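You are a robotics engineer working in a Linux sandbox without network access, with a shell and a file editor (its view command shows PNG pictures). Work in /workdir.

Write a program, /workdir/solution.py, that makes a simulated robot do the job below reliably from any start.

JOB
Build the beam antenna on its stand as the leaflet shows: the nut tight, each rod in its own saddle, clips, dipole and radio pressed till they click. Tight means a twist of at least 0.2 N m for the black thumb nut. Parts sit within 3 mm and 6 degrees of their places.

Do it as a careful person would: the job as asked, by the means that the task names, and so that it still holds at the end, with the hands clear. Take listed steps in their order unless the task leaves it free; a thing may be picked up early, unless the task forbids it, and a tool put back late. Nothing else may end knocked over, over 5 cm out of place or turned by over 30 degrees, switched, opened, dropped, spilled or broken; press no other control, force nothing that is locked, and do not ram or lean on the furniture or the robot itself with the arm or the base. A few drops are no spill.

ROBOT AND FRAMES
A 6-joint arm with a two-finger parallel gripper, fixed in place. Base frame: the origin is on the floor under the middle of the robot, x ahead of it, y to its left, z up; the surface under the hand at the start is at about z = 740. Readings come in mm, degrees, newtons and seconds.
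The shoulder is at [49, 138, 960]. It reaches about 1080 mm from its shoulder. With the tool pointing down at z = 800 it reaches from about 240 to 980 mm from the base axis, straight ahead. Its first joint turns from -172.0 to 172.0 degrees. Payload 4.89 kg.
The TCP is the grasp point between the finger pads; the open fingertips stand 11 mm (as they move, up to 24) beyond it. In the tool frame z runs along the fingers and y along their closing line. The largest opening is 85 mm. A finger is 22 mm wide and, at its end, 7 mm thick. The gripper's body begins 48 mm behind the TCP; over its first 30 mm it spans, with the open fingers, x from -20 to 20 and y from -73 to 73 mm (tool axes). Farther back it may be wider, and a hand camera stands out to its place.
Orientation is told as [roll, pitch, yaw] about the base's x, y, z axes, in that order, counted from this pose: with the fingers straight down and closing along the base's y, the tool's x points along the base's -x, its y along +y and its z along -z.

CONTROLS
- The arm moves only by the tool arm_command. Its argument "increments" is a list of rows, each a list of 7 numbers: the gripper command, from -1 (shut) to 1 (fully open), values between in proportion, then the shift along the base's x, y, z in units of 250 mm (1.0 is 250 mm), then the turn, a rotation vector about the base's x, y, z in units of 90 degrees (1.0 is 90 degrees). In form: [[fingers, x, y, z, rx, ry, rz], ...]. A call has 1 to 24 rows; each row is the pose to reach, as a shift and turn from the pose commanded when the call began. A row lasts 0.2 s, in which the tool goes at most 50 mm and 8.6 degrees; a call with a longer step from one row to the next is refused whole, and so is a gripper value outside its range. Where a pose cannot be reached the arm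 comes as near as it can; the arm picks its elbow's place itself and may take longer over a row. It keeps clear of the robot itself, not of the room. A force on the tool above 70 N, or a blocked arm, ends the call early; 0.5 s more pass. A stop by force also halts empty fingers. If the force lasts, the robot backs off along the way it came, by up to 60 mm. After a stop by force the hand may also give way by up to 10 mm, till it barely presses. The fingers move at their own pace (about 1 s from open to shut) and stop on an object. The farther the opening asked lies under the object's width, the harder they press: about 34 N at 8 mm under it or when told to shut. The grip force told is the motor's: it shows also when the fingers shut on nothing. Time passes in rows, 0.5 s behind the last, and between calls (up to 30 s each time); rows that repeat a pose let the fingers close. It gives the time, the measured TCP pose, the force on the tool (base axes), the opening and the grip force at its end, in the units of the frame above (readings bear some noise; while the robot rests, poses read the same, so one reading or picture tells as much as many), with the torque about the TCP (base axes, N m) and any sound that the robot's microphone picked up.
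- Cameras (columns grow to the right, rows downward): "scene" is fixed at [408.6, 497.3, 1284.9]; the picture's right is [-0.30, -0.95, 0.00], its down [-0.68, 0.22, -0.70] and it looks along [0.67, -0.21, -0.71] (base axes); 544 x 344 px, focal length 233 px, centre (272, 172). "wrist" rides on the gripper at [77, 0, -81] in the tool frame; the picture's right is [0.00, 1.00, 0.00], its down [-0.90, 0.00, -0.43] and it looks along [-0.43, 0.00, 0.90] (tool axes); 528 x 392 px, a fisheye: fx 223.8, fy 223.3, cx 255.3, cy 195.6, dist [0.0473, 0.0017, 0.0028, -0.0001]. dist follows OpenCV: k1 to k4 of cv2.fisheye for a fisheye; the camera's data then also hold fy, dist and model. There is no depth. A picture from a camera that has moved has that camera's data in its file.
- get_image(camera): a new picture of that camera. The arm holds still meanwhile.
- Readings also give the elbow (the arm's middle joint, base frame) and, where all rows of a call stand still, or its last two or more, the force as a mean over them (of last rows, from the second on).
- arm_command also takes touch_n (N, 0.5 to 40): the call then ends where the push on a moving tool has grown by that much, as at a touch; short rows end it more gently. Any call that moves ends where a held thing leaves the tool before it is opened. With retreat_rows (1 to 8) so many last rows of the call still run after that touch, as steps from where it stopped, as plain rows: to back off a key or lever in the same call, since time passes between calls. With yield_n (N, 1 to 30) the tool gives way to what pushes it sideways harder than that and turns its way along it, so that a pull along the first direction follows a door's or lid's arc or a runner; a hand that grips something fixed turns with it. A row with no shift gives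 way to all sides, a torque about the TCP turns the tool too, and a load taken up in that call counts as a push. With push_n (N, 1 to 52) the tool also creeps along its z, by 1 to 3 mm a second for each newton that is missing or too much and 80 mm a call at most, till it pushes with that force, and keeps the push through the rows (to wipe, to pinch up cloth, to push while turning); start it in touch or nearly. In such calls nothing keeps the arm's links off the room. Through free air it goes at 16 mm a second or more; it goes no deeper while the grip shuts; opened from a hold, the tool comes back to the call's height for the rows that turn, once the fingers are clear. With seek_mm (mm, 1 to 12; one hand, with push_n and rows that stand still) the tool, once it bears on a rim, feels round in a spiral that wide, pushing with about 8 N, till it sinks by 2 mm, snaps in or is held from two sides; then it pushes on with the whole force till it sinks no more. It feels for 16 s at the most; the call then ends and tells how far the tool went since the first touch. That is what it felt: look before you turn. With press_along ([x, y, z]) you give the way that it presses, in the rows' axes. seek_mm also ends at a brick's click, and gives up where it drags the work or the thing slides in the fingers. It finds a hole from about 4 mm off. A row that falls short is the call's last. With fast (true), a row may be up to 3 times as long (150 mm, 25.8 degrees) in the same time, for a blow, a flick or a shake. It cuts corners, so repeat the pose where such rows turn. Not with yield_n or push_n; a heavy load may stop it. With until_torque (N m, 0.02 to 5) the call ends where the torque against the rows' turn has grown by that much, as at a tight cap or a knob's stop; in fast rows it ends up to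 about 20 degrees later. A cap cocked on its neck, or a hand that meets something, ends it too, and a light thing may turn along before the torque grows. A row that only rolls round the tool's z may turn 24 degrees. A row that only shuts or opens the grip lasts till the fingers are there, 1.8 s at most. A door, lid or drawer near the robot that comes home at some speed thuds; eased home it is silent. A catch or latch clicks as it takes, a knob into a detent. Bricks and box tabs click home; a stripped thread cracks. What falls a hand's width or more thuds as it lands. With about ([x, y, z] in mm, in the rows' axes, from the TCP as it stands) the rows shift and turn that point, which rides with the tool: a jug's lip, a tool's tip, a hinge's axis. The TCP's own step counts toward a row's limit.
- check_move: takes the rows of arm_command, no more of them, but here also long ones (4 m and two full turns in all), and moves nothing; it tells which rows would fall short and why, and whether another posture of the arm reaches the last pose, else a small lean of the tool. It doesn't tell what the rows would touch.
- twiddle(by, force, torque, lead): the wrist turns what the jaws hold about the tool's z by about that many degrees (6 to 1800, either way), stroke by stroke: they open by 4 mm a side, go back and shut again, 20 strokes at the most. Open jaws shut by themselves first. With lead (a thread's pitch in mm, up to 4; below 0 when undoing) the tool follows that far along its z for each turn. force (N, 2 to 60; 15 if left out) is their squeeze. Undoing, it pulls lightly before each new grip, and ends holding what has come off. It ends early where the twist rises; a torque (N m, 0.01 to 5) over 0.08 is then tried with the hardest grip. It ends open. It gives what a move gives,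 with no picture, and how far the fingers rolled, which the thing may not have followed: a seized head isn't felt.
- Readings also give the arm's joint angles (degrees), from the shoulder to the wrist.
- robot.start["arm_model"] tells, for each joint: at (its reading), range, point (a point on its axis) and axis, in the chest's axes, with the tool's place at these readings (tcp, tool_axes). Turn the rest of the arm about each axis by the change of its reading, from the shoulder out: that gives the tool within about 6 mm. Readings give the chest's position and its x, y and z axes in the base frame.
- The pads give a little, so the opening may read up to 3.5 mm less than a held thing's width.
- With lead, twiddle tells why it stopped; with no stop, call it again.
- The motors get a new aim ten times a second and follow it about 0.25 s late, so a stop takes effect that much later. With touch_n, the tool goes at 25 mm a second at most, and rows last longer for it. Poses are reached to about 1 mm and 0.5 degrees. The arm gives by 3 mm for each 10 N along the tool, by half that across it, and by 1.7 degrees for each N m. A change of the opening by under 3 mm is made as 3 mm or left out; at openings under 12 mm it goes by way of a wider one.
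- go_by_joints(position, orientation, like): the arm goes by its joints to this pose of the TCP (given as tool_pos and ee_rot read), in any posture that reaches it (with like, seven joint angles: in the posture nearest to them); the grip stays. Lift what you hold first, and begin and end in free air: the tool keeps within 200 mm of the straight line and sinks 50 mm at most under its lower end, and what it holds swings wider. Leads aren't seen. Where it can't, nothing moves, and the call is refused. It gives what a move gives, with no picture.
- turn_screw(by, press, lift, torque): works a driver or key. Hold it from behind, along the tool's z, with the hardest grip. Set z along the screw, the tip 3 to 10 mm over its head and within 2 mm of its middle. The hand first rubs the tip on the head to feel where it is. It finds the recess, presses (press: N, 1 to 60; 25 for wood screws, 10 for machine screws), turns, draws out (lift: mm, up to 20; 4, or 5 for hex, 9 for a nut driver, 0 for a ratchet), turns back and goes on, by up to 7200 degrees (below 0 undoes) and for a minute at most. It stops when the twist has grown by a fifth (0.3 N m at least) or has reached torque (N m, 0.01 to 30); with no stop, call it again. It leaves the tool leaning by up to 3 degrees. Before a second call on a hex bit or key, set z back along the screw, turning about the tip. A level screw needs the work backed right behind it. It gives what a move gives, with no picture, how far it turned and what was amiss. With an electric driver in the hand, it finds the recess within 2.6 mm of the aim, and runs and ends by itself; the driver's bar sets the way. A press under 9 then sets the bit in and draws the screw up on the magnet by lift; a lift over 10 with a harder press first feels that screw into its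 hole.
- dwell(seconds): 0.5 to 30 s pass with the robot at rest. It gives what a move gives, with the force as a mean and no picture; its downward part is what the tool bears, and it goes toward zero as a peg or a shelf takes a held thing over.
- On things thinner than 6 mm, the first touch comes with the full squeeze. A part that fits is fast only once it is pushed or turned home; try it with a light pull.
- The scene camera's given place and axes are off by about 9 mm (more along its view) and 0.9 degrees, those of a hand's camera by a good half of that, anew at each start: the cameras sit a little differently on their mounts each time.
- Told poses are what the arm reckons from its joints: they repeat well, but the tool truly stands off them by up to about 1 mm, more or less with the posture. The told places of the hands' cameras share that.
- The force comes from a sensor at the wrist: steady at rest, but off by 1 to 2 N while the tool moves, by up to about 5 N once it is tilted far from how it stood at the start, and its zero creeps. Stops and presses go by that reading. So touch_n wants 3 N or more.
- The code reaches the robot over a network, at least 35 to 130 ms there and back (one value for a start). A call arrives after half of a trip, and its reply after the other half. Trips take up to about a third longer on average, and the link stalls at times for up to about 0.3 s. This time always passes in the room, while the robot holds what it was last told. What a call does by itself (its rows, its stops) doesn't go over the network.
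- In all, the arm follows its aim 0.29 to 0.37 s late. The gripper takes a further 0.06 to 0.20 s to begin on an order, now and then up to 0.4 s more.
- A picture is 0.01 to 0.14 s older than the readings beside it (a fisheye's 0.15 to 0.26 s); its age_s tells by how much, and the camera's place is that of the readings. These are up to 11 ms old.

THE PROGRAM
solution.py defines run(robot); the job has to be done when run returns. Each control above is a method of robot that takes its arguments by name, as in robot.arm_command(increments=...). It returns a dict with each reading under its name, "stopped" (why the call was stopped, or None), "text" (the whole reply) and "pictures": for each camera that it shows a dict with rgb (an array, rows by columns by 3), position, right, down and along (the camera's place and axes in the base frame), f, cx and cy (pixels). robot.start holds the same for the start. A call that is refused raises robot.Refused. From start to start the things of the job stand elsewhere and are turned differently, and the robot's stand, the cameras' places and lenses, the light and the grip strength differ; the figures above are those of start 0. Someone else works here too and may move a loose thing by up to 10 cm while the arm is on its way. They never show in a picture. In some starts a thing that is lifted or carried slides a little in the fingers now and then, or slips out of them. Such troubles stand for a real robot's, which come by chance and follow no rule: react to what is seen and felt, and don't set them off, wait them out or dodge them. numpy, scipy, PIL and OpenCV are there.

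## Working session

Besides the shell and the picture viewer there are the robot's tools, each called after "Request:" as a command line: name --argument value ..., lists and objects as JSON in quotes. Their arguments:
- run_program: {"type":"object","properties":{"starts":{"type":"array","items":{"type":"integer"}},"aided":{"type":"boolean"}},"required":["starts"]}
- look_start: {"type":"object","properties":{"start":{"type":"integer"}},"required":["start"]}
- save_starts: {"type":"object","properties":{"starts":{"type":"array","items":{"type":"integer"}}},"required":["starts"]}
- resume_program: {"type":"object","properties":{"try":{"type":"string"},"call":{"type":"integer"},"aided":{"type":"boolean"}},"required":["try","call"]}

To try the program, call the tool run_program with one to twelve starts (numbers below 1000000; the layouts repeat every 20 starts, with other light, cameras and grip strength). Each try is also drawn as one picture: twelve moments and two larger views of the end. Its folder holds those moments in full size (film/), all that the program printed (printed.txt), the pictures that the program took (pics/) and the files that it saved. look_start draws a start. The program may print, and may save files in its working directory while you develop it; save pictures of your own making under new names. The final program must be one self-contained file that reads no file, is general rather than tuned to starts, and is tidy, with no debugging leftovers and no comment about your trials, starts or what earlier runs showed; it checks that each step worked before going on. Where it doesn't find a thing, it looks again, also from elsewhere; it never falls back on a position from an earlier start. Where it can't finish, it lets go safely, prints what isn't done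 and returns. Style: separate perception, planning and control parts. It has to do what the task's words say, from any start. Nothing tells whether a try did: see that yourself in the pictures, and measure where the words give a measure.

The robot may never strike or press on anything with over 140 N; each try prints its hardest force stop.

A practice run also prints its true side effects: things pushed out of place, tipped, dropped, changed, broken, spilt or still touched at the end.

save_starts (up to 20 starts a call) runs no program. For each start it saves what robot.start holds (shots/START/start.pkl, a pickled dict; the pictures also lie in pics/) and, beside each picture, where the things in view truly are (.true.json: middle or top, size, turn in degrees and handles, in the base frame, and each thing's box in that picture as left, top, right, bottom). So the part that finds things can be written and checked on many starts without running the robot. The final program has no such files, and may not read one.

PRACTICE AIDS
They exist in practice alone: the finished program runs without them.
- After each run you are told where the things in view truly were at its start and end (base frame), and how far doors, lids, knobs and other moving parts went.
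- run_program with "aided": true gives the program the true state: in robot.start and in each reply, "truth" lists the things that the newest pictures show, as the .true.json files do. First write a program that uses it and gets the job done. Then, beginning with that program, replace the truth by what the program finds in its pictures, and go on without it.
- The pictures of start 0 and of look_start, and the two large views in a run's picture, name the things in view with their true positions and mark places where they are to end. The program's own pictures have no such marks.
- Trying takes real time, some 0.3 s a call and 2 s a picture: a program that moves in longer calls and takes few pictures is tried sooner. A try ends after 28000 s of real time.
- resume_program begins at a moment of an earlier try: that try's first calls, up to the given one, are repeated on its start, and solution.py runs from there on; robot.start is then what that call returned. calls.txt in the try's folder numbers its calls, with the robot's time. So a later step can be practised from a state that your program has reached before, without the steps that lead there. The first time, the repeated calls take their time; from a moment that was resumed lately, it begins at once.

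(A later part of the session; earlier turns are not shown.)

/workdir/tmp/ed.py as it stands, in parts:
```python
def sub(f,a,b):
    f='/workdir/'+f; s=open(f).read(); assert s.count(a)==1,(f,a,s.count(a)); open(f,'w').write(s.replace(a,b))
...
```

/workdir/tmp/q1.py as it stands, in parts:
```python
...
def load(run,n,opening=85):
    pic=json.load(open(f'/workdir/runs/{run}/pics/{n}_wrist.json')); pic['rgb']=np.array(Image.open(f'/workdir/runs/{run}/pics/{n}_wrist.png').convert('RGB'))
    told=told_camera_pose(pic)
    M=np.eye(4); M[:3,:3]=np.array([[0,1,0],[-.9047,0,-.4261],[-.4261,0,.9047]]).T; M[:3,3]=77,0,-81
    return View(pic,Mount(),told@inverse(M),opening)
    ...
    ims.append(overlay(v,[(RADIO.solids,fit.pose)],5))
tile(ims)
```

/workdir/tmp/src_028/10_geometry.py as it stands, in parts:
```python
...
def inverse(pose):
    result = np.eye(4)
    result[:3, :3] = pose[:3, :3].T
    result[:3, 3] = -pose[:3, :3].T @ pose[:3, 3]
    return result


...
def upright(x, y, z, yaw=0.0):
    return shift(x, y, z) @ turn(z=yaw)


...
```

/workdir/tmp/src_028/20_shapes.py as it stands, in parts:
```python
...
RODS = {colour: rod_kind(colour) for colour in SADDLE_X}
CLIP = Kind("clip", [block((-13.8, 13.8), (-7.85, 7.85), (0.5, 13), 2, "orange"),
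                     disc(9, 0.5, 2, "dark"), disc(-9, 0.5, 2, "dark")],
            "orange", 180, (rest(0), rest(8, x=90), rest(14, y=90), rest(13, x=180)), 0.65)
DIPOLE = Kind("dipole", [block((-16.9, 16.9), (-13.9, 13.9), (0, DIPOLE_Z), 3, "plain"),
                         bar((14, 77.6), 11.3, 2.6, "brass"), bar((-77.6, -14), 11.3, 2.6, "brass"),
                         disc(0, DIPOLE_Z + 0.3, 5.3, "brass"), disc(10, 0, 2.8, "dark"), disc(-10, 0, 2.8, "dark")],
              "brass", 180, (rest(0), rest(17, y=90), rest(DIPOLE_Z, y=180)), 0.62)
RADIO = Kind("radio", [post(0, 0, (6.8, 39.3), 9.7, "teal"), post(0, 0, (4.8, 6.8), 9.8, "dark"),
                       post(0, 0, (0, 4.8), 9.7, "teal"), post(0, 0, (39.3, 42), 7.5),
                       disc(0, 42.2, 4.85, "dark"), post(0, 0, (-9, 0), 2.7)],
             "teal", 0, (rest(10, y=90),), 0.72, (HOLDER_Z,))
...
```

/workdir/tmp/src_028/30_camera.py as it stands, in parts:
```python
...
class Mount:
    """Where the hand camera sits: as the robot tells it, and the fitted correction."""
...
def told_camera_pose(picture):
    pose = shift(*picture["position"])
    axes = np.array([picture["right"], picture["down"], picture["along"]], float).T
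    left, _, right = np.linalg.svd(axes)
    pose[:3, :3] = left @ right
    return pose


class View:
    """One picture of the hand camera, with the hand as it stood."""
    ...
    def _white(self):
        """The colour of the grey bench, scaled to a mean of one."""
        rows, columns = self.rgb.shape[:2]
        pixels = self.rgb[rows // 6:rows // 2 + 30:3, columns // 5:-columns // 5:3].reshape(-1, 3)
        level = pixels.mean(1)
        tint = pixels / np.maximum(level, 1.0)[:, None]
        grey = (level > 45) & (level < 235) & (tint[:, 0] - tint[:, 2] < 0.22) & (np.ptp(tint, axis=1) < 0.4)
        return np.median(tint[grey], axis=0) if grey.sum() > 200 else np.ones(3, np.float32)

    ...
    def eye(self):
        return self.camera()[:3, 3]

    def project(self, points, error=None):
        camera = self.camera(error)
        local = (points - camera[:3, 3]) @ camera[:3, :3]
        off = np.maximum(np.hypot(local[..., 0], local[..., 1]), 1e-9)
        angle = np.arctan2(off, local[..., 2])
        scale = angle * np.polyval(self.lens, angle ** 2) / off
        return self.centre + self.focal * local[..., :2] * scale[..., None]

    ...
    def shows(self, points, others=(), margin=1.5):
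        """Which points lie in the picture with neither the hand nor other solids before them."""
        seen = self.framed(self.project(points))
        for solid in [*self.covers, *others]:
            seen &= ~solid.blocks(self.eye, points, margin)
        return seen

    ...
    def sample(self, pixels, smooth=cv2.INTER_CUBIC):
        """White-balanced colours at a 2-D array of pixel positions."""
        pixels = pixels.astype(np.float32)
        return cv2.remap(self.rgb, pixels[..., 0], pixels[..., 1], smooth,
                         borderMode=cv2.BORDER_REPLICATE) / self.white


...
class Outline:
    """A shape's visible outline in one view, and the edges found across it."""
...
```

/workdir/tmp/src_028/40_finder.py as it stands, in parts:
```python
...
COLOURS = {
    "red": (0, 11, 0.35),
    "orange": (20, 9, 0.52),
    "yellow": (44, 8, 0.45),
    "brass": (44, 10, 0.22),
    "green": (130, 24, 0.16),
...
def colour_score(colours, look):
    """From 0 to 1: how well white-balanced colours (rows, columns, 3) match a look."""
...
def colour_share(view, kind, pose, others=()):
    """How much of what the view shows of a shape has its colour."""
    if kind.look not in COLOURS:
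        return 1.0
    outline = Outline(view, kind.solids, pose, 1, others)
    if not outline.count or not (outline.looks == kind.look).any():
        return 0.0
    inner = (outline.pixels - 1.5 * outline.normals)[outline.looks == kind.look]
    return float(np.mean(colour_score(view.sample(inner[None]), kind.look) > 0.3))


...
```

View /workdir/tmp/a.png

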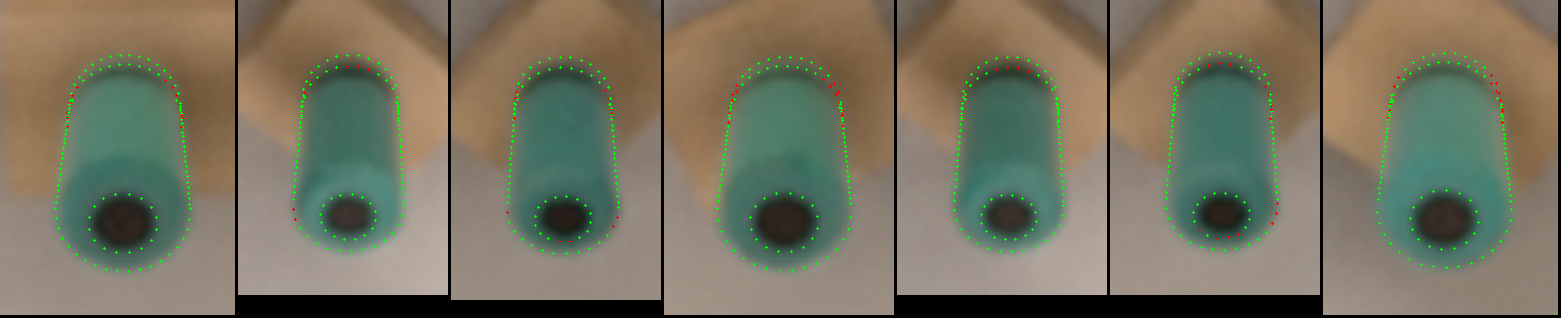

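```bash
cd /workdir && ls shots | tr '\n' ' '; echo; ls runs | sed 's/_start.*//' | uniq -c | tr '\n' ' '; echo; grep -n "white\|colour_share\|colour_score" solution.py; sed -n '623,672p' solution.py; cat build.sh; cat tmp/ed.py; nproc
```

```text
0 1 10 11 12 13 14 15 16 17 18 19 2 3 4 5 6 7 8 9 
      1 002       1 003       1 004      10 005      10 006       6 007       1 008       1 009       1 010       1 011       4 012       1 013       1 014      12 015       1 016       6 017       6 018       6 019       1 020       1 021       1 022      12 023      12 024       1 025       1 026       1 027      12 028      12 029 
383:        self.white = self._white()
385:    def _white(self):
443:                         borderMode=cv2.BORDER_REPLICATE) / self.white
614:def colour_score(colours, look):
615:    """From 0 to 1: how well white-balanced colours (rows, columns, 3) match a look."""
643:            return np.where(seen, colour_score(colours, look), np.nan)
698:def colour_share(view, kind, pose, others=()):
706:    return float(np.mean(colour_score(view.sample(inner[None]), kind.look) > 0.3))
748:                    and colour_share(view, kind, fit.pose, others) > 0.5):
823:        colours = view.rgb / view.white
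829:            mask = colour_score(colours, kind.look) > 0.5
1157:                 and max(colour_share(view, part.kind, fit.pose, screens) for view in views) >= 0.5)
class Plan:
    """A view laid flat on level planes round a point; columns run along x, rows along y."""

    def __init__(self, view, middle, radius, cell):
        self.view, self.cell = view, cell
        steps = np.arange(-radius, radius + cell / 2, cell)
        self.xy = np.stack(np.meshgrid(middle[0] + steps, middle[1] + steps), -1)

    def layer(self, z):
        """The colours on the plane at height z, and where they are to be trusted."""
        points = np.dstack([self.xy, np.full(self.xy.shape[:2], z)])
        pixels = self.view.project(points).astype(np.float32)
        seen = cv2.remap(self.view.clear, pixels[..., 0], pixels[..., 1], cv2.INTER_NEAREST) > 0
        seen &= unit(self.view.eye - points)[..., 2] > 0.5
        return self.view.sample(pixels, cv2.INTER_LINEAR), seen

    def score(self, z, look):
        """From 0 to 1 where the plane at height z shows a look; NaN where it isn't seen."""
        colours, seen = self.layer(z)
        if look != "dark":
            return np.where(seen, colour_score(colours, look), np.nan)
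        level = colours.max(2)
        coarse = cv2.resize(level, None, fx=self.cell / 8, fy=self.cell / 8, interpolation=cv2.INTER_AREA)
        ground = ndimage.gaussian_filter(ndimage.percentile_filter(coarse, 65, size=17), 2)
        ground = cv2.resize(ground, level.shape[::-1], interpolation=cv2.INTER_LINEAR)
        grey = np.ptp(colours, axis=2) < 0.3 * level + 6
        return np.where(seen, np.clip((0.85 - level / (ground + 1)) / 0.3, 0, 1) * grey, np.nan)

    def bare(self):
        """1 where the bench shows plain and grey, 0 where it doesn't; NaN where it isn't seen."""
        colours, seen = self.layer(BENCH_Z)
        level = colours.mean(2) + 10
        smooth = ndimage.gaussian_gradient_magnitude(np.log(level), 1.0) < 0.035
        grey = ndimage.uniform_filter(np.ptp(colours, axis=2) / level, 3) < 0.2
        return np.where(seen, smooth & grey, np.nan)


def footprint(solids, look, cell):
    """Points inside the coloured parts of a shape seen from above, and in a band round them."""
    points = np.vstack([solid.skin(cell) for solid in solids if solid.look == look])
    points = points[points[:, 2] < points[:, 2].min() + 45]
    size = int(np.linalg.norm(points[:, :2], axis=1).max() / cell + 12 / cell)
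    mask = np.zeros((2 * size + 1, 2 * size + 1), bool)
    index = np.rint(points[:, :2] / cell).astype(int) + size
    mask[index[:, 1], index[:, 0]] = True
    mask = ndimage.binary_closing(mask)
    away = ndimage.distance_transform_edt(~mask) * cell
    band = (away > 2.5) & (away < 8)
    return mask.astype(np.float32), band.astype(np.float32), np.percentile(points[:, 2], (15, 85))

#!/bin/bash
# build.sh [devfile...] : concatenates src into solution.py; dev files are appended
cd /workdir; python3 -c "
import glob
open('solution.py','w').write('\n\n\n'.join(open(f).read().strip('\n') for f in sorted(glob.glob('src/[0-9]*.py')))+'\n')"
if [ $# -gt 0 ]; then cat hooks.py "$@" >> solution.py; fi
python3 -c "import ast;ast.parse(open('solution.py').read())" && wc -l solution.py
def sub(f,a,b):
    f='/workdir/'+f; s=open(f).read(); assert s.count(a)==1,(f,a,s.count(a)); open(f,'w').write(s.replace(a,b))
def cut(f,a,b,new=''):
    f='/workdir/'+f; s=open(f).read(); assert s.count(a)==1,(f,a,s.count(a)); i=s.index(a); j=s.index(b,i) if b else len(s); open(f,'w').write(s[:i]+new+s[j:])
2
```

Request:
save_starts --starts '[1000,1001,1002,1003,1004,1005,1006,1007,1008,1009,1010,1011,1012,1013,1014,1015,1016,1017,1018,1019]'

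```text
shots/1000: start.pkl, pics/000_scene.true.json, pics/000_wrist.true.json
shots/1001: start.pkl, pics/000_scene.true.json, pics/000_wrist.true.json
shots/1002: start.pkl, pics/000_scene.true.json, pics/000_wrist.true.json
shots/1003: start.pkl, pics/000_scene.true.json, pics/000_wrist.true.json
shots/1004: start.pkl, pics/000_scene.true.json, pics/000_wrist.true.json
shots/1005: start.pkl, pics/000_scene.true.json, pics/000_wrist.true.json
shots/1006: start.pkl, pics/000_scene.true.json, pics/000_wrist.true.json
shots/1007: start.pkl, pics/000_scene.true.json, pics/000_wrist.true.json
shots/1008: start.pkl, pics/000_scene.true.json, pics/000_wrist.true.json
shots/1009: start.pkl, pics/000_scene.true.json, pics/000_wrist.true.json
shots/1010: start.pkl, pics/000_scene.true.json, pics/000_wrist.true.json
shots/1011: start.pkl, pics/000_scene.true.json, pics/000_wrist.true.json
shots/1012: start.pkl, pics/000_scene.true.json, pics/000_wrist.true.json
shots/1013: start.pkl, pics/000_scene.true.json, pics/000_wrist.true.json
shots/1014: start.pkl, pics/000_scene.true.json, pics/000_wrist.true.json
shots/1015: start.pkl, pics/000_scene.true.json, pics/000_wrist.true.json
shots/1016: start.pkl, pics/000_scene.true.json, pics/000_wrist.true.json
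shots/1017: start.pkl, pics/000_scene.true.json, pics/000_wrist.true.json
shots/1018: start.pkl, pics/000_scene.true.json, pics/000_wrist.true.json
shots/1019: start.pkl, pics/000_scene.true.json, pics/000_wrist.true.json
```

Request:
save_starts --starts '[1020,1021,1022,1023,1024,1025,1026,1027,1028,1029,1030,1031,1032,1033,1034,1035,1036,1037,1038,1039]'

```text
shots/1020: start.pkl, pics/000_scene.true.json, pics/000_wrist.true.json
shots/1021: start.pkl, pics/000_scene.true.json, pics/000_wrist.true.json
shots/1022: start.pkl, pics/000_scene.true.json, pics/000_wrist.true.json
shots/1023: start.pkl, pics/000_scene.true.json, pics/000_wrist.true.json
shots/1024: start.pkl, pics/000_scene.true.json, pics/000_wrist.true.json
shots/1025: start.pkl, pics/000_scene.true.json, pics/000_wrist.true.json
shots/1026: start.pkl, pics/000_scene.true.json, pics/000_wrist.true.json
shots/1027: start.pkl, pics/000_scene.true.json, pics/000_wrist.true.json
shots/1028: start.pkl, pics/000_scene.true.json, pics/000_wrist.true.json
shots/1029: start.pkl, pics/000_scene.true.json, pics/000_wrist.true.json
shots/1030: start.pkl, pics/000_scene.true.json, pics/000_wrist.true.json
shots/1031: start.pkl, pics/000_scene.true.json, pics/000_wrist.true.json
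shots/1032: start.pkl, pics/000_scene.true.json, pics/000_wrist.true.json
shots/1033: start.pkl, pics/000_scene.true.json, pics/000_wrist.true.json
shots/1034: start.pkl, pics/000_scene.true.json, pics/000_wrist.true.json
shots/1035: start.pkl, pics/000_scene.true.json, pics/000_wrist.true.json
shots/1036: start.pkl, pics/000_scene.true.json, pics/000_wrist.true.json
shots/1037: start.pkl, pics/000_scene.true.json, pics/000_wrist.true.json
shots/1038: start.pkl, pics/000_scene.true.json, pics/000_wrist.true.json
shots/1039: start.pkl, pics/000_scene.true.json, pics/000_wrist.true.json
```

Request:
save_starts --starts '[1040,1041,1042,1043,1044,1045,1046,1047,1048,1049,1050,1051,1052,1053,1054,1055,1056,1057,1058,1059]'

```text
shots/1040: start.pkl, pics/000_scene.true.json, pics/000_wrist.true.json
shots/1041: start.pkl, pics/000_scene.true.json, pics/000_wrist.true.json
shots/1042: start.pkl, pics/000_scene.true.json, pics/000_wrist.true.json
shots/1043: start.pkl, pics/000_scene.true.json, pics/000_wrist.true.json
shots/1044: start.pkl, pics/000_scene.true.json, pics/000_wrist.true.json
shots/1045: start.pkl, pics/000_scene.true.json, pics/000_wrist.true.json
shots/1046: start.pkl, pics/000_scene.true.json, pics/000_wrist.true.json
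shots/1047: start.pkl, pics/000_scene.true.json, pics/000_wrist.true.json
shots/1048: start.pkl, pics/000_scene.true.json, pics/000_wrist.true.json
shots/1049: start.pkl, pics/000_scene.true.json, pics/000_wrist.true.json
shots/1050: start.pkl, pics/000_scene.true.json, pics/000_wrist.true.json
shots/1051: start.pkl, pics/000_scene.true.json, pics/000_wrist.true.json
shots/1052: start.pkl, pics/000_scene.true.json, pics/000_wrist.true.json
shots/1053: start.pkl, pics/000_scene.true.json, pics/000_wrist.true.json
shots/1054: start.pkl, pics/000_scene.true.json, pics/000_wrist.true.json
shots/1055: start.pkl, pics/000_scene.true.json, pics/000_wrist.true.json
shots/1056: start.pkl, pics/000_scene.true.json, pics/000_wrist.true.json
shots/1057: start.pkl, pics/000_scene.true.json, pics/000_wrist.true.json
shots/1058: start.pkl, pics/000_scene.true.json, pics/000_wrist.true.json
shots/1059: start.pkl, pics/000_scene.true.json, pics/000_wrist.true.json
```

Request:
save_starts --starts '[1060,1061,1062,1063,1064,1065,1066,1067,1068,1069,1070,1071,1072,1073,1074,1075,1076,1077,1078,1079]'

```text
shots/1060: start.pkl, pics/000_scene.true.json, pics/000_wrist.true.json
shots/1061: start.pkl, pics/000_scene.true.json, pics/000_wrist.true.json
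shots/1062: start.pkl, pics/000_scene.true.json, pics/000_wrist.true.json
shots/1063: start.pkl, pics/000_scene.true.json, pics/000_wrist.true.json
shots/1064: start.pkl, pics/000_scene.true.json, pics/000_wrist.true.json
shots/1065: start.pkl, pics/000_scene.true.json, pics/000_wrist.true.json
shots/1066: start.pkl, pics/000_scene.true.json, pics/000_wrist.true.json
shots/1067: start.pkl, pics/000_scene.true.json, pics/000_wrist.true.json
shots/1068: start.pkl, pics/000_scene.true.json, pics/000_wrist.true.json
shots/1069: start.pkl, pics/000_scene.true.json, pics/000_wrist.true.json
shots/1070: start.pkl, pics/000_scene.true.json, pics/000_wrist.true.json
shots/1071: start.pkl, pics/000_scene.true.json, pics/000_wrist.true.json
shots/1072: start.pkl, pics/000_scene.true.json, pics/000_wrist.true.json
shots/1073: start.pkl, pics/000_scene.true.json, pics/000_wrist.true.json
shots/1074: start.pkl, pics/000_scene.true.json, pics/000_wrist.true.json
shots/1075: start.pkl, pics/000_scene.true.json, pics/000_wrist.true.json
shots/1076: start.pkl, pics/000_scene.true.json, pics/000_wrist.true.json
shots/1077: start.pkl, pics/000_scene.true.json, pics/000_wrist.true.json
shots/1078: start.pkl, pics/000_scene.true.json, pics/000_wrist.true.json
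shots/1079: start.pkl, pics/000_scene.true.json, pics/000_wrist.true.json
```

Request:
save_starts --starts '[1080,1081,1082,1083,1084,1085,1086,1087,1088,1089,1090,1091,1092,1093,1094,1095,1096,1097,1098,1099]'

```text
shots/1080: start.pkl, pics/000_scene.true.json, pics/000_wrist.true.json
shots/1081: start.pkl, pics/000_scene.true.json, pics/000_wrist.true.json
shots/1082: start.pkl, pics/000_scene.true.json, pics/000_wrist.true.json
shots/1083: start.pkl, pics/000_scene.true.json, pics/000_wrist.true.json
shots/1084: start.pkl, pics/000_scene.true.json, pics/000_wrist.true.json
shots/1085: start.pkl, pics/000_scene.true.json, pics/000_wrist.true.json
shots/1086: start.pkl, pics/000_scene.true.json, pics/000_wrist.true.json
shots/1087: start.pkl, pics/000_scene.true.json, pics/000_wrist.true.json
shots/1088: start.pkl, pics/000_scene.true.json, pics/000_wrist.true.json
shots/1089: start.pkl, pics/000_scene.true.json, pics/000_wrist.true.json
shots/1090: start.pkl, pics/000_scene.true.json, pics/000_wrist.true.json
shots/1091: start.pkl, pics/000_scene.true.json, pics/000_wrist.true.json
shots/1092: start.pkl, pics/000_scene.true.json, pics/000_wrist.true.json
shots/1093: start.pkl, pics/000_scene.true.json, pics/000_wrist.true.json
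shots/1094: start.pkl, pics/000_scene.true.json, pics/000_wrist.true.json
shots/1095: start.pkl, pics/000_scene.true.json, pics/000_wrist.true.json
shots/1096: start.pkl, pics/000_scene.true.json, pics/000_wrist.true.json
shots/1097: start.pkl, pics/000_scene.true.json, pics/000_wrist.true.json
shots/1098: start.pkl, pics/000_scene.true.json, pics/000_wrist.true.json
shots/1099: start.pkl, pics/000_scene.true.json, pics/000_wrist.true.json
```

```bash
cd /workdir && cat > tmp/q0.py <<'E'
exec(open('/workdir/dev.py').read())
import json
from PIL import Image
np.set_printoptions(suppress=True,precision=2,linewidth=160)
_M=np.eye(4); _M[:3,:3]=np.array([[0,1,0],[-.9047,0,-.4261],[-.4261,0,.9047]]).T; _M[:3,3]=77,0,-81
def loadp(base,opening=85,mount=None):
    pic=json.load(open(base+'.json')); pic['rgb']=np.array(Image.open(base+'.png').convert('RGB'))
    told=told_camera_pose(pic)
    return View(pic,mount or Mount(),told@inverse(_M),opening)
E
cat > tmp/q2.py <<'E'
exec(open('/workdir/tmp/q0.py').read())
rows=[]
bases=[(int(d.split('/')[-1]),d+'/pics/000_wrist') for d in glob.glob('/workdir/shots/*')]
bases+=[(int(d.split('start')[-1]),d+'/pics/000_wrist') for d in glob.glob('/workdir/runs/02[3489]_*')]
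for s,b in sorted(bases):
    if not os.path.exists(b+'.png'): continue
    v=loadp(b)
    pts=np.array([[x,y,740] for x in range(560,800,8) for y in range(0,450,8)],float)
    pts=pts[v.shows(pts)]
    px=v.project(pts).round().astype(int); c=v.rgb[px[:,1],px[:,0]]
    t=np.median(c/np.maximum(c.mean(1),1)[:,None],0)
    g=v.rgb.mean(2)
    # sharpness: strongest gradient relative to the gradient after smoothing
    a=ndimage.gaussian_gradient_magnitude(g,.6)[30:230,100:420]; bb=ndimage.gaussian_gradient_magnitude(g,2.)[30:230,100:420]
    sharp=np.percentile(a,99)/np.percentile(bb,99)
    noise=np.median(np.abs(g-ndimage.gaussian_filter(g,1.5))[px[:,1],px[:,0]])
    rows.append((s,t[0]-t[2],t[1]-1,np.abs(v.white-t).max(),np.median(c.mean(1)),sharp,noise))
R=np.array(rows); np.save('/workdir/tmp/casts.npy',R)
print(len(R))
for i,n in enumerate(['r-b','g','white err','level','sharp','noise'],1):
    o=np.argsort(R[:,i]); print(n,np.percentile(R[:,i],[0,5,25,50,75,95,100]),'lo',R[o[:5],0].astype(int),'hi',R[o[-6:],0].astype(int), R[o[-6:],i])
print(R[R[:,0]==218])
E
python3 tmp/q2.py
```

```text
168
r-b [-0.11 -0.04  0.01  0.04  0.09  0.16  0.23] lo [  14 1095 1042  209 1096] hi [1041 1017 1021 1088 1002  218] [0.18 0.19 0.19 0.19 0.2  0.23]
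g [-0.02 -0.01 -0.    0.    0.01  0.02  0.03] lo [   2 1030 1037 1079  204] hi [ 123  206    0  222 1026 1089] [0.02 0.02 0.02 0.02 0.03 0.03]
white err [0.   0.   0.   0.01 0.02 0.03 0.05] lo [1014 1098 1077  121 1047] hi [1025  207  146 1036 1067  210] [0.04 0.04 0.04 0.05 0.05 0.05]
level [ 81.   116.5  131.75 147.5  161.58 182.92 208.33] lo [ 120 1095 1048 1072 1066] hi [ 122  124 1087    8  134   15] [188.67 191.33 191.33 191.5  201.   208.33]
sharp [1.5  1.58 1.76 1.91 2.08 2.4  2.62] lo [1054 1059    6 1097 1092] hi [1027 1038 1057  138  120 1098] [2.48 2.49 2.49 2.55 2.58 2.62]
noise [0.73 0.86 1.13 1.49 1.96 2.63 6.27] lo [ 136 1038  129  218  217] hi [ 128  120   13   15 1033 1013] [2.86 3.17 3.46 4.64 5.98 6.27]
[[218.     0.23  -0.01   0.02 140.     1.81   0.81]]
```

```bash
cd /workdir && cat > tmp/q3.py <<'E'
exec(open('/workdir/tmp/q0.py').read())
def cand(rgb):
    rows, columns = rgb.shape[:2]
    pixels = rgb[rows // 6:rows // 2 + 30:3, columns // 5:-columns // 5:3].reshape(-1, 3)
    level = pixels.mean(1); tint = pixels / np.maximum(level, 1.0)[:, None]
    return tint, level
def old(rgb):
    tint,level=cand(rgb)
    grey = (level > 45) & (level < 235) & (tint[:, 0] - tint[:, 2] < 0.22) & (np.ptp(tint, axis=1) < 0.4)
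    return np.median(tint[grey], axis=0) if grey.sum() > 200 else np.ones(3)
def new(rgb):
    tint,level=cand(rgb)
    pale = tint[(level > 45) & (level < 235) & (np.ptp(tint, axis=1) < 0.45)]
    if len(pale)<200: return np.ones(3)
    warmth=pale[:,0]-pale[:,2]
    return np.median(pale[warmth < max(0.22,np.percentile(warmth,25)+0.08)],axis=0)
def new2(rgb):
    tint,level=cand(rgb)
    pale = tint[(level > 45) & (level < 235) & (np.ptp(tint, axis=1) < 0.45)]
    if len(pale)<200: return np.ones(3)
    warmth=pale[:,0]-pale[:,2]
    return np.median(pale[warmth < np.percentile(warmth,25)+0.12],axis=0)
for d in sorted(glob.glob('/workdir/runs/02[89]_*')):
    W=[]
    fs=sorted(glob.glob(d+'/pics/*_wrist.png'))
    for f in fs:
        rgb=np.array(Image.open(f).convert('RGB'),np.float32)
        W.append([w[0]-w[2] for w in (old(rgb),new(rgb),new2(rgb))])
    W=np.array(W)
    print(d[-3:],*[np.percentile(W[:,k],[0,10,50,90,100]) for k in range(3)], 'changed>0.02:',int((abs(W[:,0]-W[:,1])>.02).sum()))
E
python3 tmp/q3.py; ls runs/024_start120 | head -5; python3 -c "
import pickle;d=pickle.load(open('/workdir/runs/024_start120/v012.pkl','rb'));print(d['truth'][:2])"; sed -n 236,322p solution.py
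```

```text
200 [0.1  0.12 0.16 0.17 0.18] [0.1  0.12 0.16 0.18 0.19] [0.1  0.12 0.16 0.18 0.19] changed>0.02: 0
201 [0.14 0.16 0.18 0.19 0.2 ] [0.14 0.16 0.19 0.2  0.21] [0.15 0.17 0.19 0.21 0.22] changed>0.02: 1
202 [0.01 0.03 0.06 0.08 0.1 ] [0.01 0.03 0.06 0.08 0.1 ] [0.   0.03 0.06 0.08 0.1 ] changed>0.02: 0
203 [-0.09 -0.06 -0.    0.03  0.04] [-0.09 -0.06 -0.    0.03  0.04] [-0.09 -0.06 -0.01  0.02  0.04] changed>0.02: 0
204 [0.12 0.13 0.16 0.18 0.2 ] [0.12 0.13 0.16 0.19 0.21] [0.12 0.13 0.17 0.2  0.22] changed>0.02: 0
205 [0.1  0.13 0.16 0.18 0.19] [0.1  0.13 0.16 0.19 0.2 ] [0.1  0.13 0.17 0.19 0.21] changed>0.02: 0
206 [0.01 0.04 0.07 0.09 0.11] [0.01 0.04 0.07 0.09 0.11] [0.   0.03 0.07 0.09 0.11] changed>0.02: 0
207 [-0.09 -0.03  0.02  0.04  0.06] [-0.09 -0.03  0.02  0.04  0.23] [-0.09 -0.04  0.01  0.04  0.3 ] changed>0.02: 1
208 [0.01 0.04 0.07 0.08 0.09] [0.01 0.04 0.07 0.08 0.09] [0.   0.03 0.06 0.08 0.09] changed>0.02: 0
209 [-0.09 -0.09 -0.07 -0.01  0.06] [-0.09 -0.09 -0.07 -0.01  0.06] [-0.1  -0.09 -0.08 -0.03  0.06] changed>0.02: 0
210 [0.   0.1  0.13 0.15 0.19] [0.07 0.1  0.13 0.16 0.21] [0.06 0.1  0.13 0.16 0.22] changed>0.02: 1
211 [0.02 0.05 0.08 0.09 0.11] [0.02 0.05 0.08 0.09 0.11] [0.02 0.05 0.08 0.09 0.11] changed>0.02: 0
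212 [-0.08 -0.06 -0.01  0.    0.03] [-0.08 -0.06 -0.01  0.    0.03] [-0.08 -0.06 -0.01  0.    0.02] changed>0.02: 0
213 [0.   0.03 0.05 0.07 0.08] [0.   0.03 0.05 0.07 0.08] [0.   0.03 0.05 0.06 0.08] changed>0.02: 0
214 [0.06 0.08 0.11 0.15 0.18] [0.06 0.08 0.11 0.15 0.18] [0.06 0.08 0.11 0.15 0.18] changed>0.02: 0
215 [-0.07 -0.03  0.01  0.02  0.03] [-0.07 -0.03  0.01  0.02  0.03] [-0.08 -0.03  0.01  0.02  0.02] changed>0.02: 0
216 [0.08 0.1  0.15 0.17 0.19] [0.08 0.1  0.15 0.17 0.19] [0.07 0.1  0.15 0.18 0.2 ] changed>0.02: 0
217 [-0.07 -0.03  0.01  0.05  0.11] [-0.07 -0.03  0.01  0.05  0.11] [-0.08 -0.04  0.01  0.05  0.11] changed>0.02: 0
218 [0.   0.19 0.2  0.21 0.21] [0.19 0.2  0.23 0.28 0.3 ] [0.19 0.21 0.25 0.28 0.3 ] changed>0.02: 80
219 [-0.07 -0.05 -0.02  0.    0.01] [-0.07 -0.05 -0.02  0.    0.01] [-0.08 -0.06 -0.02 -0.    0.01] changed>0.02: 0
220 [-0.    0.03  0.07  0.08  0.09] [-0.    0.03  0.07  0.08  0.09] [-0.    0.02  0.06  0.08  0.09] changed>0.02: 0
221 [-0.01  0.01  0.05  0.07  0.09] [-0.01  0.01  0.05  0.07  0.09] [-0.02  0.01  0.04  0.07  0.08] changed>0.02: 0
222 [0.01 0.02 0.05 0.07 0.08] [0.01 0.02 0.05 0.07 0.08] [0.   0.02 0.05 0.07 0.08] changed>0.02: 0
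223 [-0.06 -0.04  0.02  0.05  0.08] [-0.06 -0.04  0.02  0.05  0.08] [-0.06 -0.05  0.01  0.05  0.08] changed>0.02: 0
# ----------------------------------------------------------------------------
# The kit and the hand. A part's origin is the middle of its underside (a
# rod's: the middle of its axis); x runs along the boom, towards its short rods.
# ----------------------------------------------------------------------------

BENCH_Z = 740.0
HEAD_Z = 55.0                # the stand's head, which bears the boom
STUD_Z = 78.5
PIN_X = 19.0
BAR_Z = 15.0                 # heights on the boom
GROOVE_Z = 18.0
SADDLE_Z = 24.0
PAD_X, PAD_Z = -95.0, 17.0
SADDLE_X = {"red": -150.0, "yellow": -40.0, "green": 42.0, "blue": 96.0, "purple": 150.0}
ROD_LENGTH = {"red": 168.0, "yellow": 146.0, "green": 138.0, "blue": 130.0, "purple": 122.0}
ROD_REST_Z = 19.5            # a rod's axis over the bench, on the rod rest
HOLDER_Z = 17.0              # the radio's holder
DIPOLE_Z = 20.0
NUT_START = 5.0              # so high over its seat the nut meets the thread
FULL_OPENING = 85.0


@dataclass(frozen=True, eq=False)
class Kind:
    """What a part looks like and how it may lie."""
    name: str
    solids: list
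    look: str                # the colour by which it is first spotted
    period: float            # it is the same after this turn about z; 0 if it is round
    rests: tuple             # the poses in which it can lie on the bench, the most upright first
    proof: float = 0.8       # so much of its outline must be seen to believe in it
    heights: tuple = (0.0,)  # it is first sought upright at these heights over the bench


def rest(height, x=0.0, y=0.0):
    return shift(z=height) @ turn(x, y)


def disc(x, z, radius, look):
    return post(x, 0, (z - 0.01, z + 0.01), radius, look)


def boom_solids():
    solids = [block((-168, 168), (-10, 10), (0, BAR_Z)),
              block((PAD_X - 17, PAD_X + 17), (-10, 10), (BAR_Z, PAD_Z)),
              disc(0, BAR_Z, 3.3, "dark"), disc(PIN_X, BAR_Z, 2.7, "dark")]
    for x in SADDLE_X.values():
        solids.append(block((x - 4, x + 4), (-10, 10), (BAR_Z, GROOVE_Z), look="dark"))
        for side in (1, -1):
            solids += [block((x + 3.4 * side, x + 14 * side), (-10, 10), (BAR_Z, SADDLE_Z), look="dark"),
                       post(x + 9 * side, 0, (SADDLE_Z, SADDLE_Z + 5), 2, "dark")]
    return solids + [post(PAD_X + 10 * side, 0, (PAD_Z, PAD_Z + 7), 2.5) for side in (1, -1)]


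def rod_kind(colour):
    half = ROD_LENGTH[colour] / 2 - 0.5
    solids = [bar((-half, half), 0, 2.9, colour), bar((12.6, 26), 0, 5.8, colour),
              bar((-26, -12.6), 0, 5.8, colour)]
    return Kind(colour + " rod", solids, colour, 180, (rest(6),), heights=(ROD_REST_Z, 6.0))


STAND = Kind("stand", [block((-44.7, 44.7), (-39.7, 39.7), (2.4, 5.6), 2, "dark"), post(0, 0, (5, 51), 10),
                       block((-25.8, 25.8), (-11.8, 11.8), (51, HEAD_Z + 0.3), look="dark"),
                       post(0, 0, (HEAD_Z, STUD_Z), 3)], "dark", 180, ())
BOOM = Kind("boom", boom_solids(), "dark", 360, (rest(0), rest(10, x=90), rest(10, x=-90)), 0.9)
NUT = Kind("nut", [post(0, 0, (3.7, 14.2), 13.8, "dark"), post(0, 0, (0, 3.7), 9, "dark")],
           "dark", 0, (rest(0), rest(14, y=90), rest(14, y=180)), 0.85)
RODS = {colour: rod_kind(colour) for colour in SADDLE_X}
CLIP = Kind("clip", [block((-13.8, 13.8), (-7.85, 7.85), (0.5, 13), 2, "orange"),
                     disc(9, 0.5, 2, "dark"), disc(-9, 0.5, 2, "dark")],
            "orange", 180, (rest(0), rest(8, x=90), rest(14, y=90), rest(13, x=180)), 0.65)
DIPOLE = Kind("dipole", [block((-16.9, 16.9), (-13.9, 13.9), (0, DIPOLE_Z), 3, "plain"),
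                         bar((14, 77.6), 11.3, 2.6, "brass"), bar((-77.6, -14), 11.3, 2.6, "brass"),
                         disc(0, DIPOLE_Z + 0.3, 5.3, "brass"), disc(10, 0, 2.8, "dark"), disc(-10, 0, 2.8, "dark")],
              "brass", 180, (rest(0), rest(17, y=90), rest(DIPOLE_Z, y=180)), 0.62)
RADIO = Kind("radio", [post(0, 0, (6.8, 39.3), 9.7, "teal"), post(0, 0, (4.8, 6.8), 9.8, "dark"),
                       post(0, 0, (0, 4.8), 9.7, "teal"), post(0, 0, (39.3, 42), 7.5),
                       disc(0, 42.2, 4.85, "dark"), post(0, 0, (-9, 0), 2.7)],
             "teal", 0, (rest(10, y=90),), 0.72, (HOLDER_Z,))
ROD_REST = [block((-85, 85), y, (0, z), look="wood") for y, z in (((-50, 50), 10), ((39, 47), 21), ((-47, -39), 21))]
HOLDER = [post(0, 0, (0, HOLDER_Z), 29, "wood")]

# The leaflet's order, with each part's seat on the boom.
SEATS = ([(BOOM, shift()), (NUT, shift(z=BAR_Z))]
         + [(RODS[colour], shift(x, 0, GROOVE_Z + 2.7)) for colour, x in SADDLE_X.items()]
         + [(CLIP, shift(x, 0, SADDLE_Z - 1)) for x in SADDLE_X.values()]
         + [(DIPOLE, shift(PAD_X, 0, PAD_Z)), (RADIO, shift(PAD_X, 0, PAD_Z + DIPOLE_Z))])ls: cannot access 'runs/024_start120': No such file or directory
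Traceback (most recent call last):
  File "<string>", line 2, in <module>
    import pickle;d=pickle.load(open('/workdir/runs/024_start120/v012.pkl','rb'));print(d['truth'][:2])
                                ~~~~^^^^^^^^^^^^^^^^^^^^^^^^^^^^^^^^^^^^^^^^^^^^
FileNotFoundError: [Errno 2] No such file or directory: '/workdir/runs/024_start120/v012.pkl'
```

```bash
cd /workdir && ls -d runs/024_* | tr '\n' ' '; d=$(ls -d runs/024_* | head -1); ls $d | head -4; python3 -c "
import pickle,sys;d=pickle.load(open('$d/v012.pkl','rb'));print(d['truth'][:2] if d['truth'] else None)"; grep -h "refit" $d/log.txt | head -5
sed -i 's/np.percentile(warmth,25)+0.12/max(0.22,np.percentile(warmth,5)+0.1)/' tmp/q3.py; sed -i "s/print(d\[-3:\],.*/print(d[-3:],*[np.percentile(W[:,k],[0,10,50,90,100]) for k in (0,2)], int((abs(W[:,0]-W[:,2])>.02).sum())) if (abs(W[:,0]-W[:,2])>.02).any() else 0/" tmp/q3.py; python3 tmp/q3.py
```

```text
runs/024_start132 runs/024_start133 runs/024_start134 runs/024_start135 runs/024_start136 runs/024_start137 runs/024_start138 runs/024_start139 runs/024_start140 runs/024_start143 runs/024_start146 runs/024_start148 calls.txt
film
film.png
log.txt
[{'name': 'antenna boom', 'centre': [762.0, 367.0, 755.0], 'size': [336.0, 20.0, 29.0], 'yaw': -98.0, 'tilt': 0, 'foot_top_z': [740.0, 769.0]}, {'name': 'red antenna rod', 'centre': [657.0, 17.0, 759.0], 'size': [12.0, 12.0, 168.0], 'yaw': -82.0, 'tilt': 90, 'foot_top_z': [752.0, 766.0]}]
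[25 v12 16s] refit True [687.78 222.7  740.15   0.     0.  ] was [687.68 222.92 740.17   0.     0.  ] 0.93/70
[51 v20 21s] refit True [694.2  224.48 740.64 179.2    0.  ] was [694.13 224.35 740.67 179.2    0.  ] 0.91/74
[63 v22 22s] refit True [577.37 210.86 740.02 -99.84   0.  ] was [577.59 210.95 740.08 -99.08   0.  ] 1.00/71
[75 v24 22s] refit True [ 644.86  454.36  740.1  -103.77    0.  ] was [ 645.35  454.64  740.14 -104.84    0.  ] 0.98/64
[87 v26 23s] refit True [589.67 385.71 740.15  59.48   0.  ] was [590.02 385.81 740.2   59.33   0.  ] 1.00/71
210 [0.   0.1  0.13 0.15 0.19] [0.07 0.1  0.13 0.16 0.2 ] 1
218 [0.   0.19 0.2  0.21 0.21] [0.19 0.2  0.23 0.27 0.3 ] 65
```

```bash
cd /workdir && python3 - <<'E'
exec(open('tmp/ed.py').read())
import glob
print([f for f in glob.glob('src/*.py') if 'def _white' in open(f).read() or 'def colour_share' in open(f).read()])
E
cat > tmp/q4.py <<'E'
exec(open('/workdir/tmp/q0.py').read())
import re,collections
def share(view,kind,pose,depths,look=None):
    o=Outline(view,kind.solids,pose,1)
    m=o.looks==kind.look
    if not o.count or not m.any(): return np.nan
    inner=o.pixels[m]-np.array(depths)[:,None,None]*o.normals[m]
    return float(np.mean(colour_score(view.sample(inner),look or kind.look).max(0)>.3))
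D=[(1.5,),(1.5,3),(1.5,3,4.5),(1.5,3.5,6)]
res=collections.defaultdict(list); neg=collections.defaultdict(list)
names={'clip':CLIP,'dipole':DIPOLE,'radio':RADIO,**{c+' antenna':k for c,k in RODS.items()}}
for d in sorted(glob.glob('/workdir/runs/02[34]_*')):
    for l in open(d+'/log.txt'):
        m=re.match(r'\[\d+ v(\d+) \d+s\] refit True \[([^\]]*)\]',l)
        if not m: continue
        p=np.array(m[2].split(),float)
        if p[4]>3: continue
        r=pickle.load(open(f'{d}/v{int(m[1]):03d}.pkl','rb'))
        t=min(r['truth'],key=lambda t:np.linalg.norm(np.array(t['centre'][:2])-p[:2])+(50 if 'stand' in t['name'] or 'rest' in t['name'] else 0))
        kind=[k for n,k in names.items() if n in t['name']]
        if not kind or np.linalg.norm(np.array(t['centre'][:2])-p[:2])>4: continue
        kind=kind[0]; mo=Mount(); mo.error=r['error']; v=View(r['pic'],mo,r['tool'],r['opening']); pose=upright(*p[:4])
        res[kind.name].append([share(v,kind,pose,x) for x in D])
        neg[kind.name].append([max(share(v,kind,pose,x,lk) for lk in COLOURS if lk!=kind.look and {lk,kind.look}!={'yellow','brass'}) for x in D])
for k in res:
    A=np.array(res[k]); B=np.array(neg[k])
    print(k,len(A),'min',np.nanmin(A,0),'med',np.nanmedian(A,0),'| wrong colour max',np.nanmax(B,0),'med',np.nanmedian(B,0))
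E
python3 tmp/q4.py
```

```text
['src/30_camera.py', 'src/40_finder.py']
clip 200 min [0.98 1.   1.   1.  ] med [1. 1. 1. 1.] | wrong colour max [0.02 0.02 0.12 0.02] med [0. 0. 0. 0.]
dipole 31 min [0.99 0.99 0.99 0.99] med [1. 1. 1. 1.] | wrong colour max [0.   0.01 0.03 0.01] med [0. 0. 0. 0.]
red rod 24 min [0.99 1.   1.   1.  ] med [1. 1. 1. 1.] | wrong colour max [0.04 0.04 0.04 0.06] med [0. 0. 0. 0.]
yellow rod 32 min [0.99 1.   1.   1.  ] med [1. 1. 1. 1.] | wrong colour max [0. 0. 0. 0.] med [0. 0. 0. 0.]
green rod 24 min [0.93 1.   1.   1.  ] med [1. 1. 1. 1.] | wrong colour max [0. 0. 0. 0.] med [0. 0. 0. 0.]
blue rod 27 min [0.99 1.   1.   1.  ] med [1. 1. 1. 1.] | wrong colour max [0. 0. 0. 0.] med [0. 0. 0. 0.]
purple rod 25 min [0.9  0.95 0.97 0.98] med [0.96 1.   1.   1.  ] | wrong colour max [0. 0. 0. 0.] med [0. 0. 0. 0.]
radio 24 min [0.41 0.66 0.77 0.87] med [0.58 0.87 1.   1.  ] | wrong colour max [0.52 0.57 0.57 0.56] med [0.33 0.33 0.33 0.33]
```

```bash
cd /workdir && cat > tmp/q5.py <<'E'
exec(open('/workdir/tmp/q0.py').read())
for s in sys.argv[1:]:
    d=glob.glob(f'/workdir/runs/{s}')[0]
    fs=sorted(glob.glob(d+'/pics/*_wrist.json'))
    T=[told_camera_pose(json.load(open(f)))@inverse(_M) for f in fs]
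    out=[]
    for i in range(11,len(fs)-3):
        if T[i][2,3]>930 and T[i-1][2,3]<=930: out.append((fs[i-1][-14:-11],T[i-1][:3,3].round().astype(int).tolist(),[ (fs[j][-14:-11],int(T[j][2,3])) for j in range(i,min(i+3,len(fs)))]))
    print(s,*out,sep='\n   ')
E
python3 tmp/q5.py 029_start213 029_start217 029_start218 029_start220 029_start222 029_start212 029_start216 028_start203 028_start210 028_start208
```

```text
029_start213
   ('323', [478, 548, 819], [('331', 1051), ('333', 1051), ('336', 818)])
029_start217
   ('046', [630, 463, 821], [('056', 1051), ('059', 1050), ('063', 818)])
029_start218
   ('048', [565, 506, 821], [('058', 1052), ('061', 1051), ('066', 819)])
   ('368', [731, 99, 849], [('373', 1051), ('375', 1051), ('377', 1051)])
   ('416', [731, 99, 851], [('421', 1051), ('423', 1051), ('425', 1051)])
029_start220
   ('082', [590, 401, 820], [('090', 1051), ('093', 1051), ('096', 820)])
029_start222
   ('274', [519, 404, 819], [('281', 1051), ('283', 1051), ('287', 819)])
029_start212
   ('227', [641, -22, 831], [('236', 942), ('238', 941), ('240', 1052)])
029_start216
   ('029', [655, 297, 821], [('040', 1052), ('042', 1051), ('044', 1051)])
   ('122', [774, 294, 821], [('128', 1051), ('130', 1051), ('132', 865)])
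028_start203
   ('029', [521, 278, 821], [('040', 1051), ('042', 1051), ('044', 1051)])
028_start210
   ('283', [701, 16, 832], [('292', 942), ('294', 941), ('296', 918)])
   ('316', [789, 152, 866], [('330', 1052), ('332', 1051), ('334', 1051)])
028_start208
```

```bash
cd /workdir && python3 -c "
from PIL import Image, ImageDraw
sets=[('029_start213','323','336'),('029_start217','046','063'),('029_start218','048','066'),('029_start220','082','096'),('029_start222','274','287')]
import json
o=Image.new('RGB',(5*330,3*245))
for i,(r,a,b) in enumerate(sets):
    nxt={'323':'331','046':'056','048':'058','082':'090','274':'281'}[a]
    for j,n in enumerate((a,nxt,b)):
        m=Image.open(f'runs/{r}/pics/{n}_wrist.png').convert('RGB').resize((330,245))
        p=json.load(open(f'runs/{r}/pics/{n}_wrist.json'))['position']
        ImageDraw.Draw(m).text((4,4),f'{r[-3:]} {n} {p}',fill='yellow')
        o.paste(m,(i*330,j*245))
o.save('tmp/a.png')"
```

```text
(no output)
```

View /workdir/tmp/a.png

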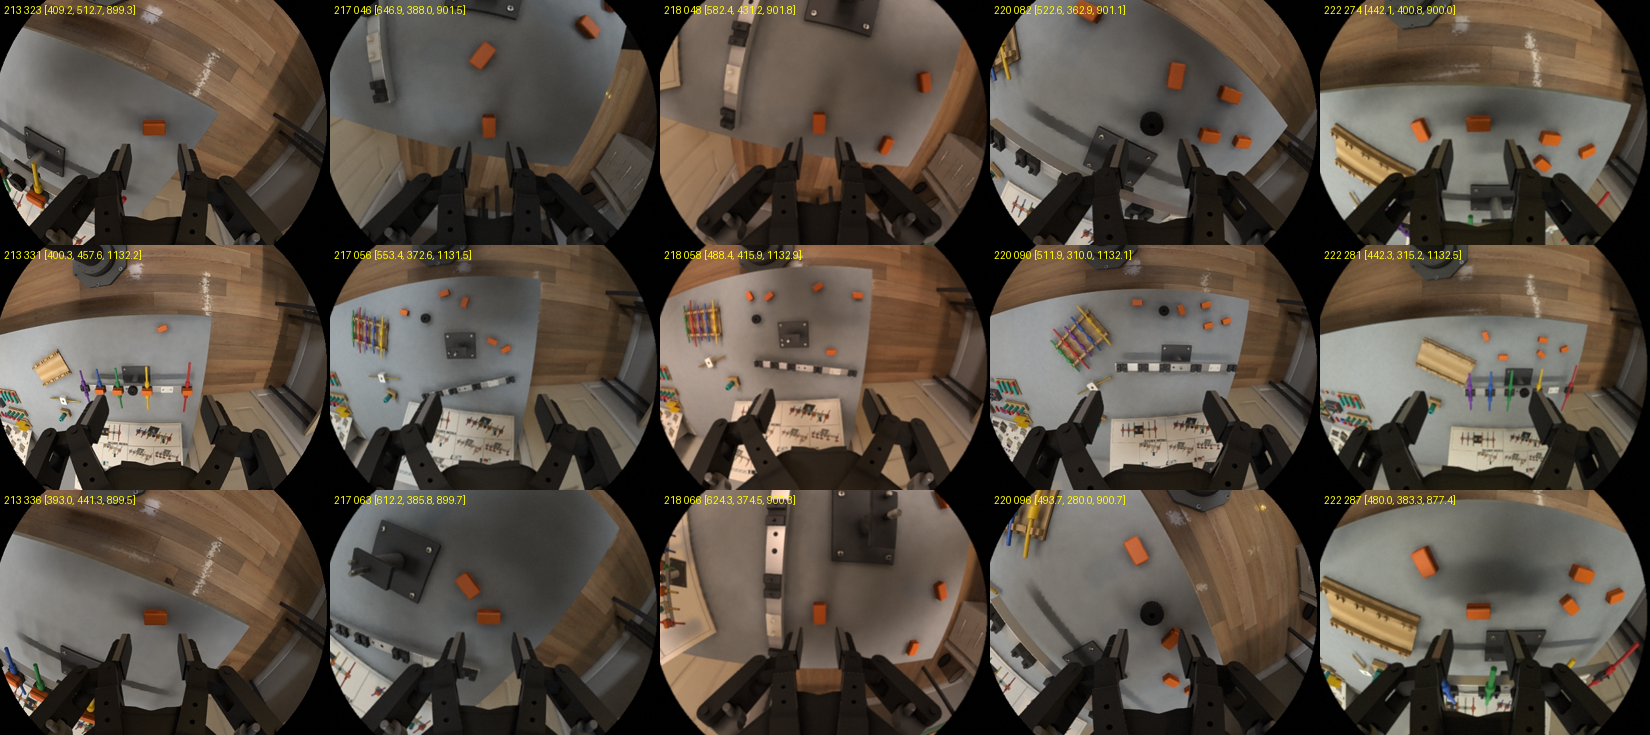

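```bash
cd /workdir && python3 - <<'E'
exec(open('tmp/ed.py').read())
sub('src/30_camera.py','''        """The colour of the grey bench, scaled to a mean of one."""
''','''        """The colour of the grey bench, scaled to a mean of one; wood and paper are warmer than it."""
''')
sub('src/30_camera.py','''        grey = (level > 45) & (level < 235) & (tint[:, 0] - tint[:, 2] < 0.22) & (np.ptp(tint, axis=1) < 0.4)
        return np.median(tint[grey], axis=0) if grey.sum() > 200 else np.ones(3, np.float32)
''','''        pale = tint[(level > 45) & (level < 235) & (np.ptp(tint, axis=1) < 0.45)]
        if len(pale) < 200:
            return np.ones(3, np.float32)
        warmth = pale[:, 0] - pale[:, 2]
        return np.median(pale[warmth < max(0.22, np.percentile(warmth, 5) + 0.1)], axis=0)
''')
sub('src/40_finder.py','''    """How much of what the view shows of a shape has its colour."""
''','''    """How much of a shape's outline has its colour inside; the edge itself blends with the ground."""
''')
sub('src/40_finder.py','''    inner = (outline.pixels - 1.5 * outline.normals)[outline.looks == kind.look]
    return float(np.mean(colour_score(view.sample(inner[None]), kind.look) > 0.3))
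''','''    inner = np.array([outline.pixels - depth * outline.normals for depth in (1.5, 3.5, 6.0)])
    scores = colour_score(view.sample(inner[:, outline.looks == kind.look]), kind.look)
    return float(np.mean(scores.max(0) > 0.3))
''')
E
./build.sh; diff solution.py tmp/final_028.py; sed -i 's/^    ims.append.*//; s/^tile(ims)//' tmp/q1.py; python3 tmp/q1.py | cut -c1-120
```

```text
2204 solution.py
386c386
<         """The colour of the grey bench, scaled to a mean of one; wood and paper are warmer than it."""
---
>         """The colour of the grey bench, scaled to a mean of one."""
391,395c391,392
<         pale = tint[(level > 45) & (level < 235) & (np.ptp(tint, axis=1) < 0.45)]
<         if len(pale) < 200:
<             return np.ones(3, np.float32)
<         warmth = pale[:, 0] - pale[:, 2]
<         return np.median(pale[warmth < max(0.22, np.percentile(warmth, 5) + 0.1)], axis=0)
---
>         grey = (level > 45) & (level < 235) & (tint[:, 0] - tint[:, 2] < 0.22) & (np.ptp(tint, axis=1) < 0.4)
>         return np.median(tint[grey], axis=0) if grey.sum() > 200 else np.ones(3, np.float32)
702c699
<     """How much of a shape's outline has its colour inside; the edge itself blends with the ground."""
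---
>     """How much of what the view shows of a shape has its colour."""
708,710c705,706
<     inner = np.array([outline.pixels - depth * outline.normals for depth in (1.5, 3.5, 6.0)])
<     scores = colour_score(view.sample(inner[:, outline.looks == kind.look]), kind.look)
<     return float(np.mean(scores.max(0) > 0.3))
---
>     inner = (outline.pixels - 1.5 * outline.normals)[outline.looks == kind.look]
>     return float(np.mean(colour_score(view.sample(inner[None]), kind.look) > 0.3))
368 [730.69  98.97 849.38] fit [731.21  97.36 749.66] 0.87 122 colour 0.96 white [1.11 0.99 0.9 ] hue [109.66 153.49 169
408 [756.19 121.2  867.  ] fit [728.37  98.84 748.86] 0.86 102 colour 1.0 white [1.15 0.99 0.86] hue [ 90.9  157.46 178.
412 [753.84  73.32 867.77] fit [730.05 100.33 748.75] 0.88 102 colour 1.0 white [1.11 0.99 0.91] hue [102.67 160.64 169.
416 [731.37  98.52 850.72] fit [730.55  96.95 749.95] 0.84 116 colour 0.8 white [1.11 0.99 0.91] hue [106.87 145.52 167.
456 [756.23 120.9  867.41] fit [727.81  97.97 747.76] 0.89 102 colour 1.0 white [1.15 0.99 0.86] hue [100.94 160.7  178.
460 [753.12  72.75 867.29] fit [730.04 100.23 748.96] 0.82 103 colour 1.0 white [1.11 0.99 0.91] hue [115.68 162.55 170.
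463 [730.33  98.77 850.51] fit [731.49  98.25 749.71] 0.89 117 colour 1.0 white [1.12 0.99 0.9 ] hue [100.78 151.06 173.
```

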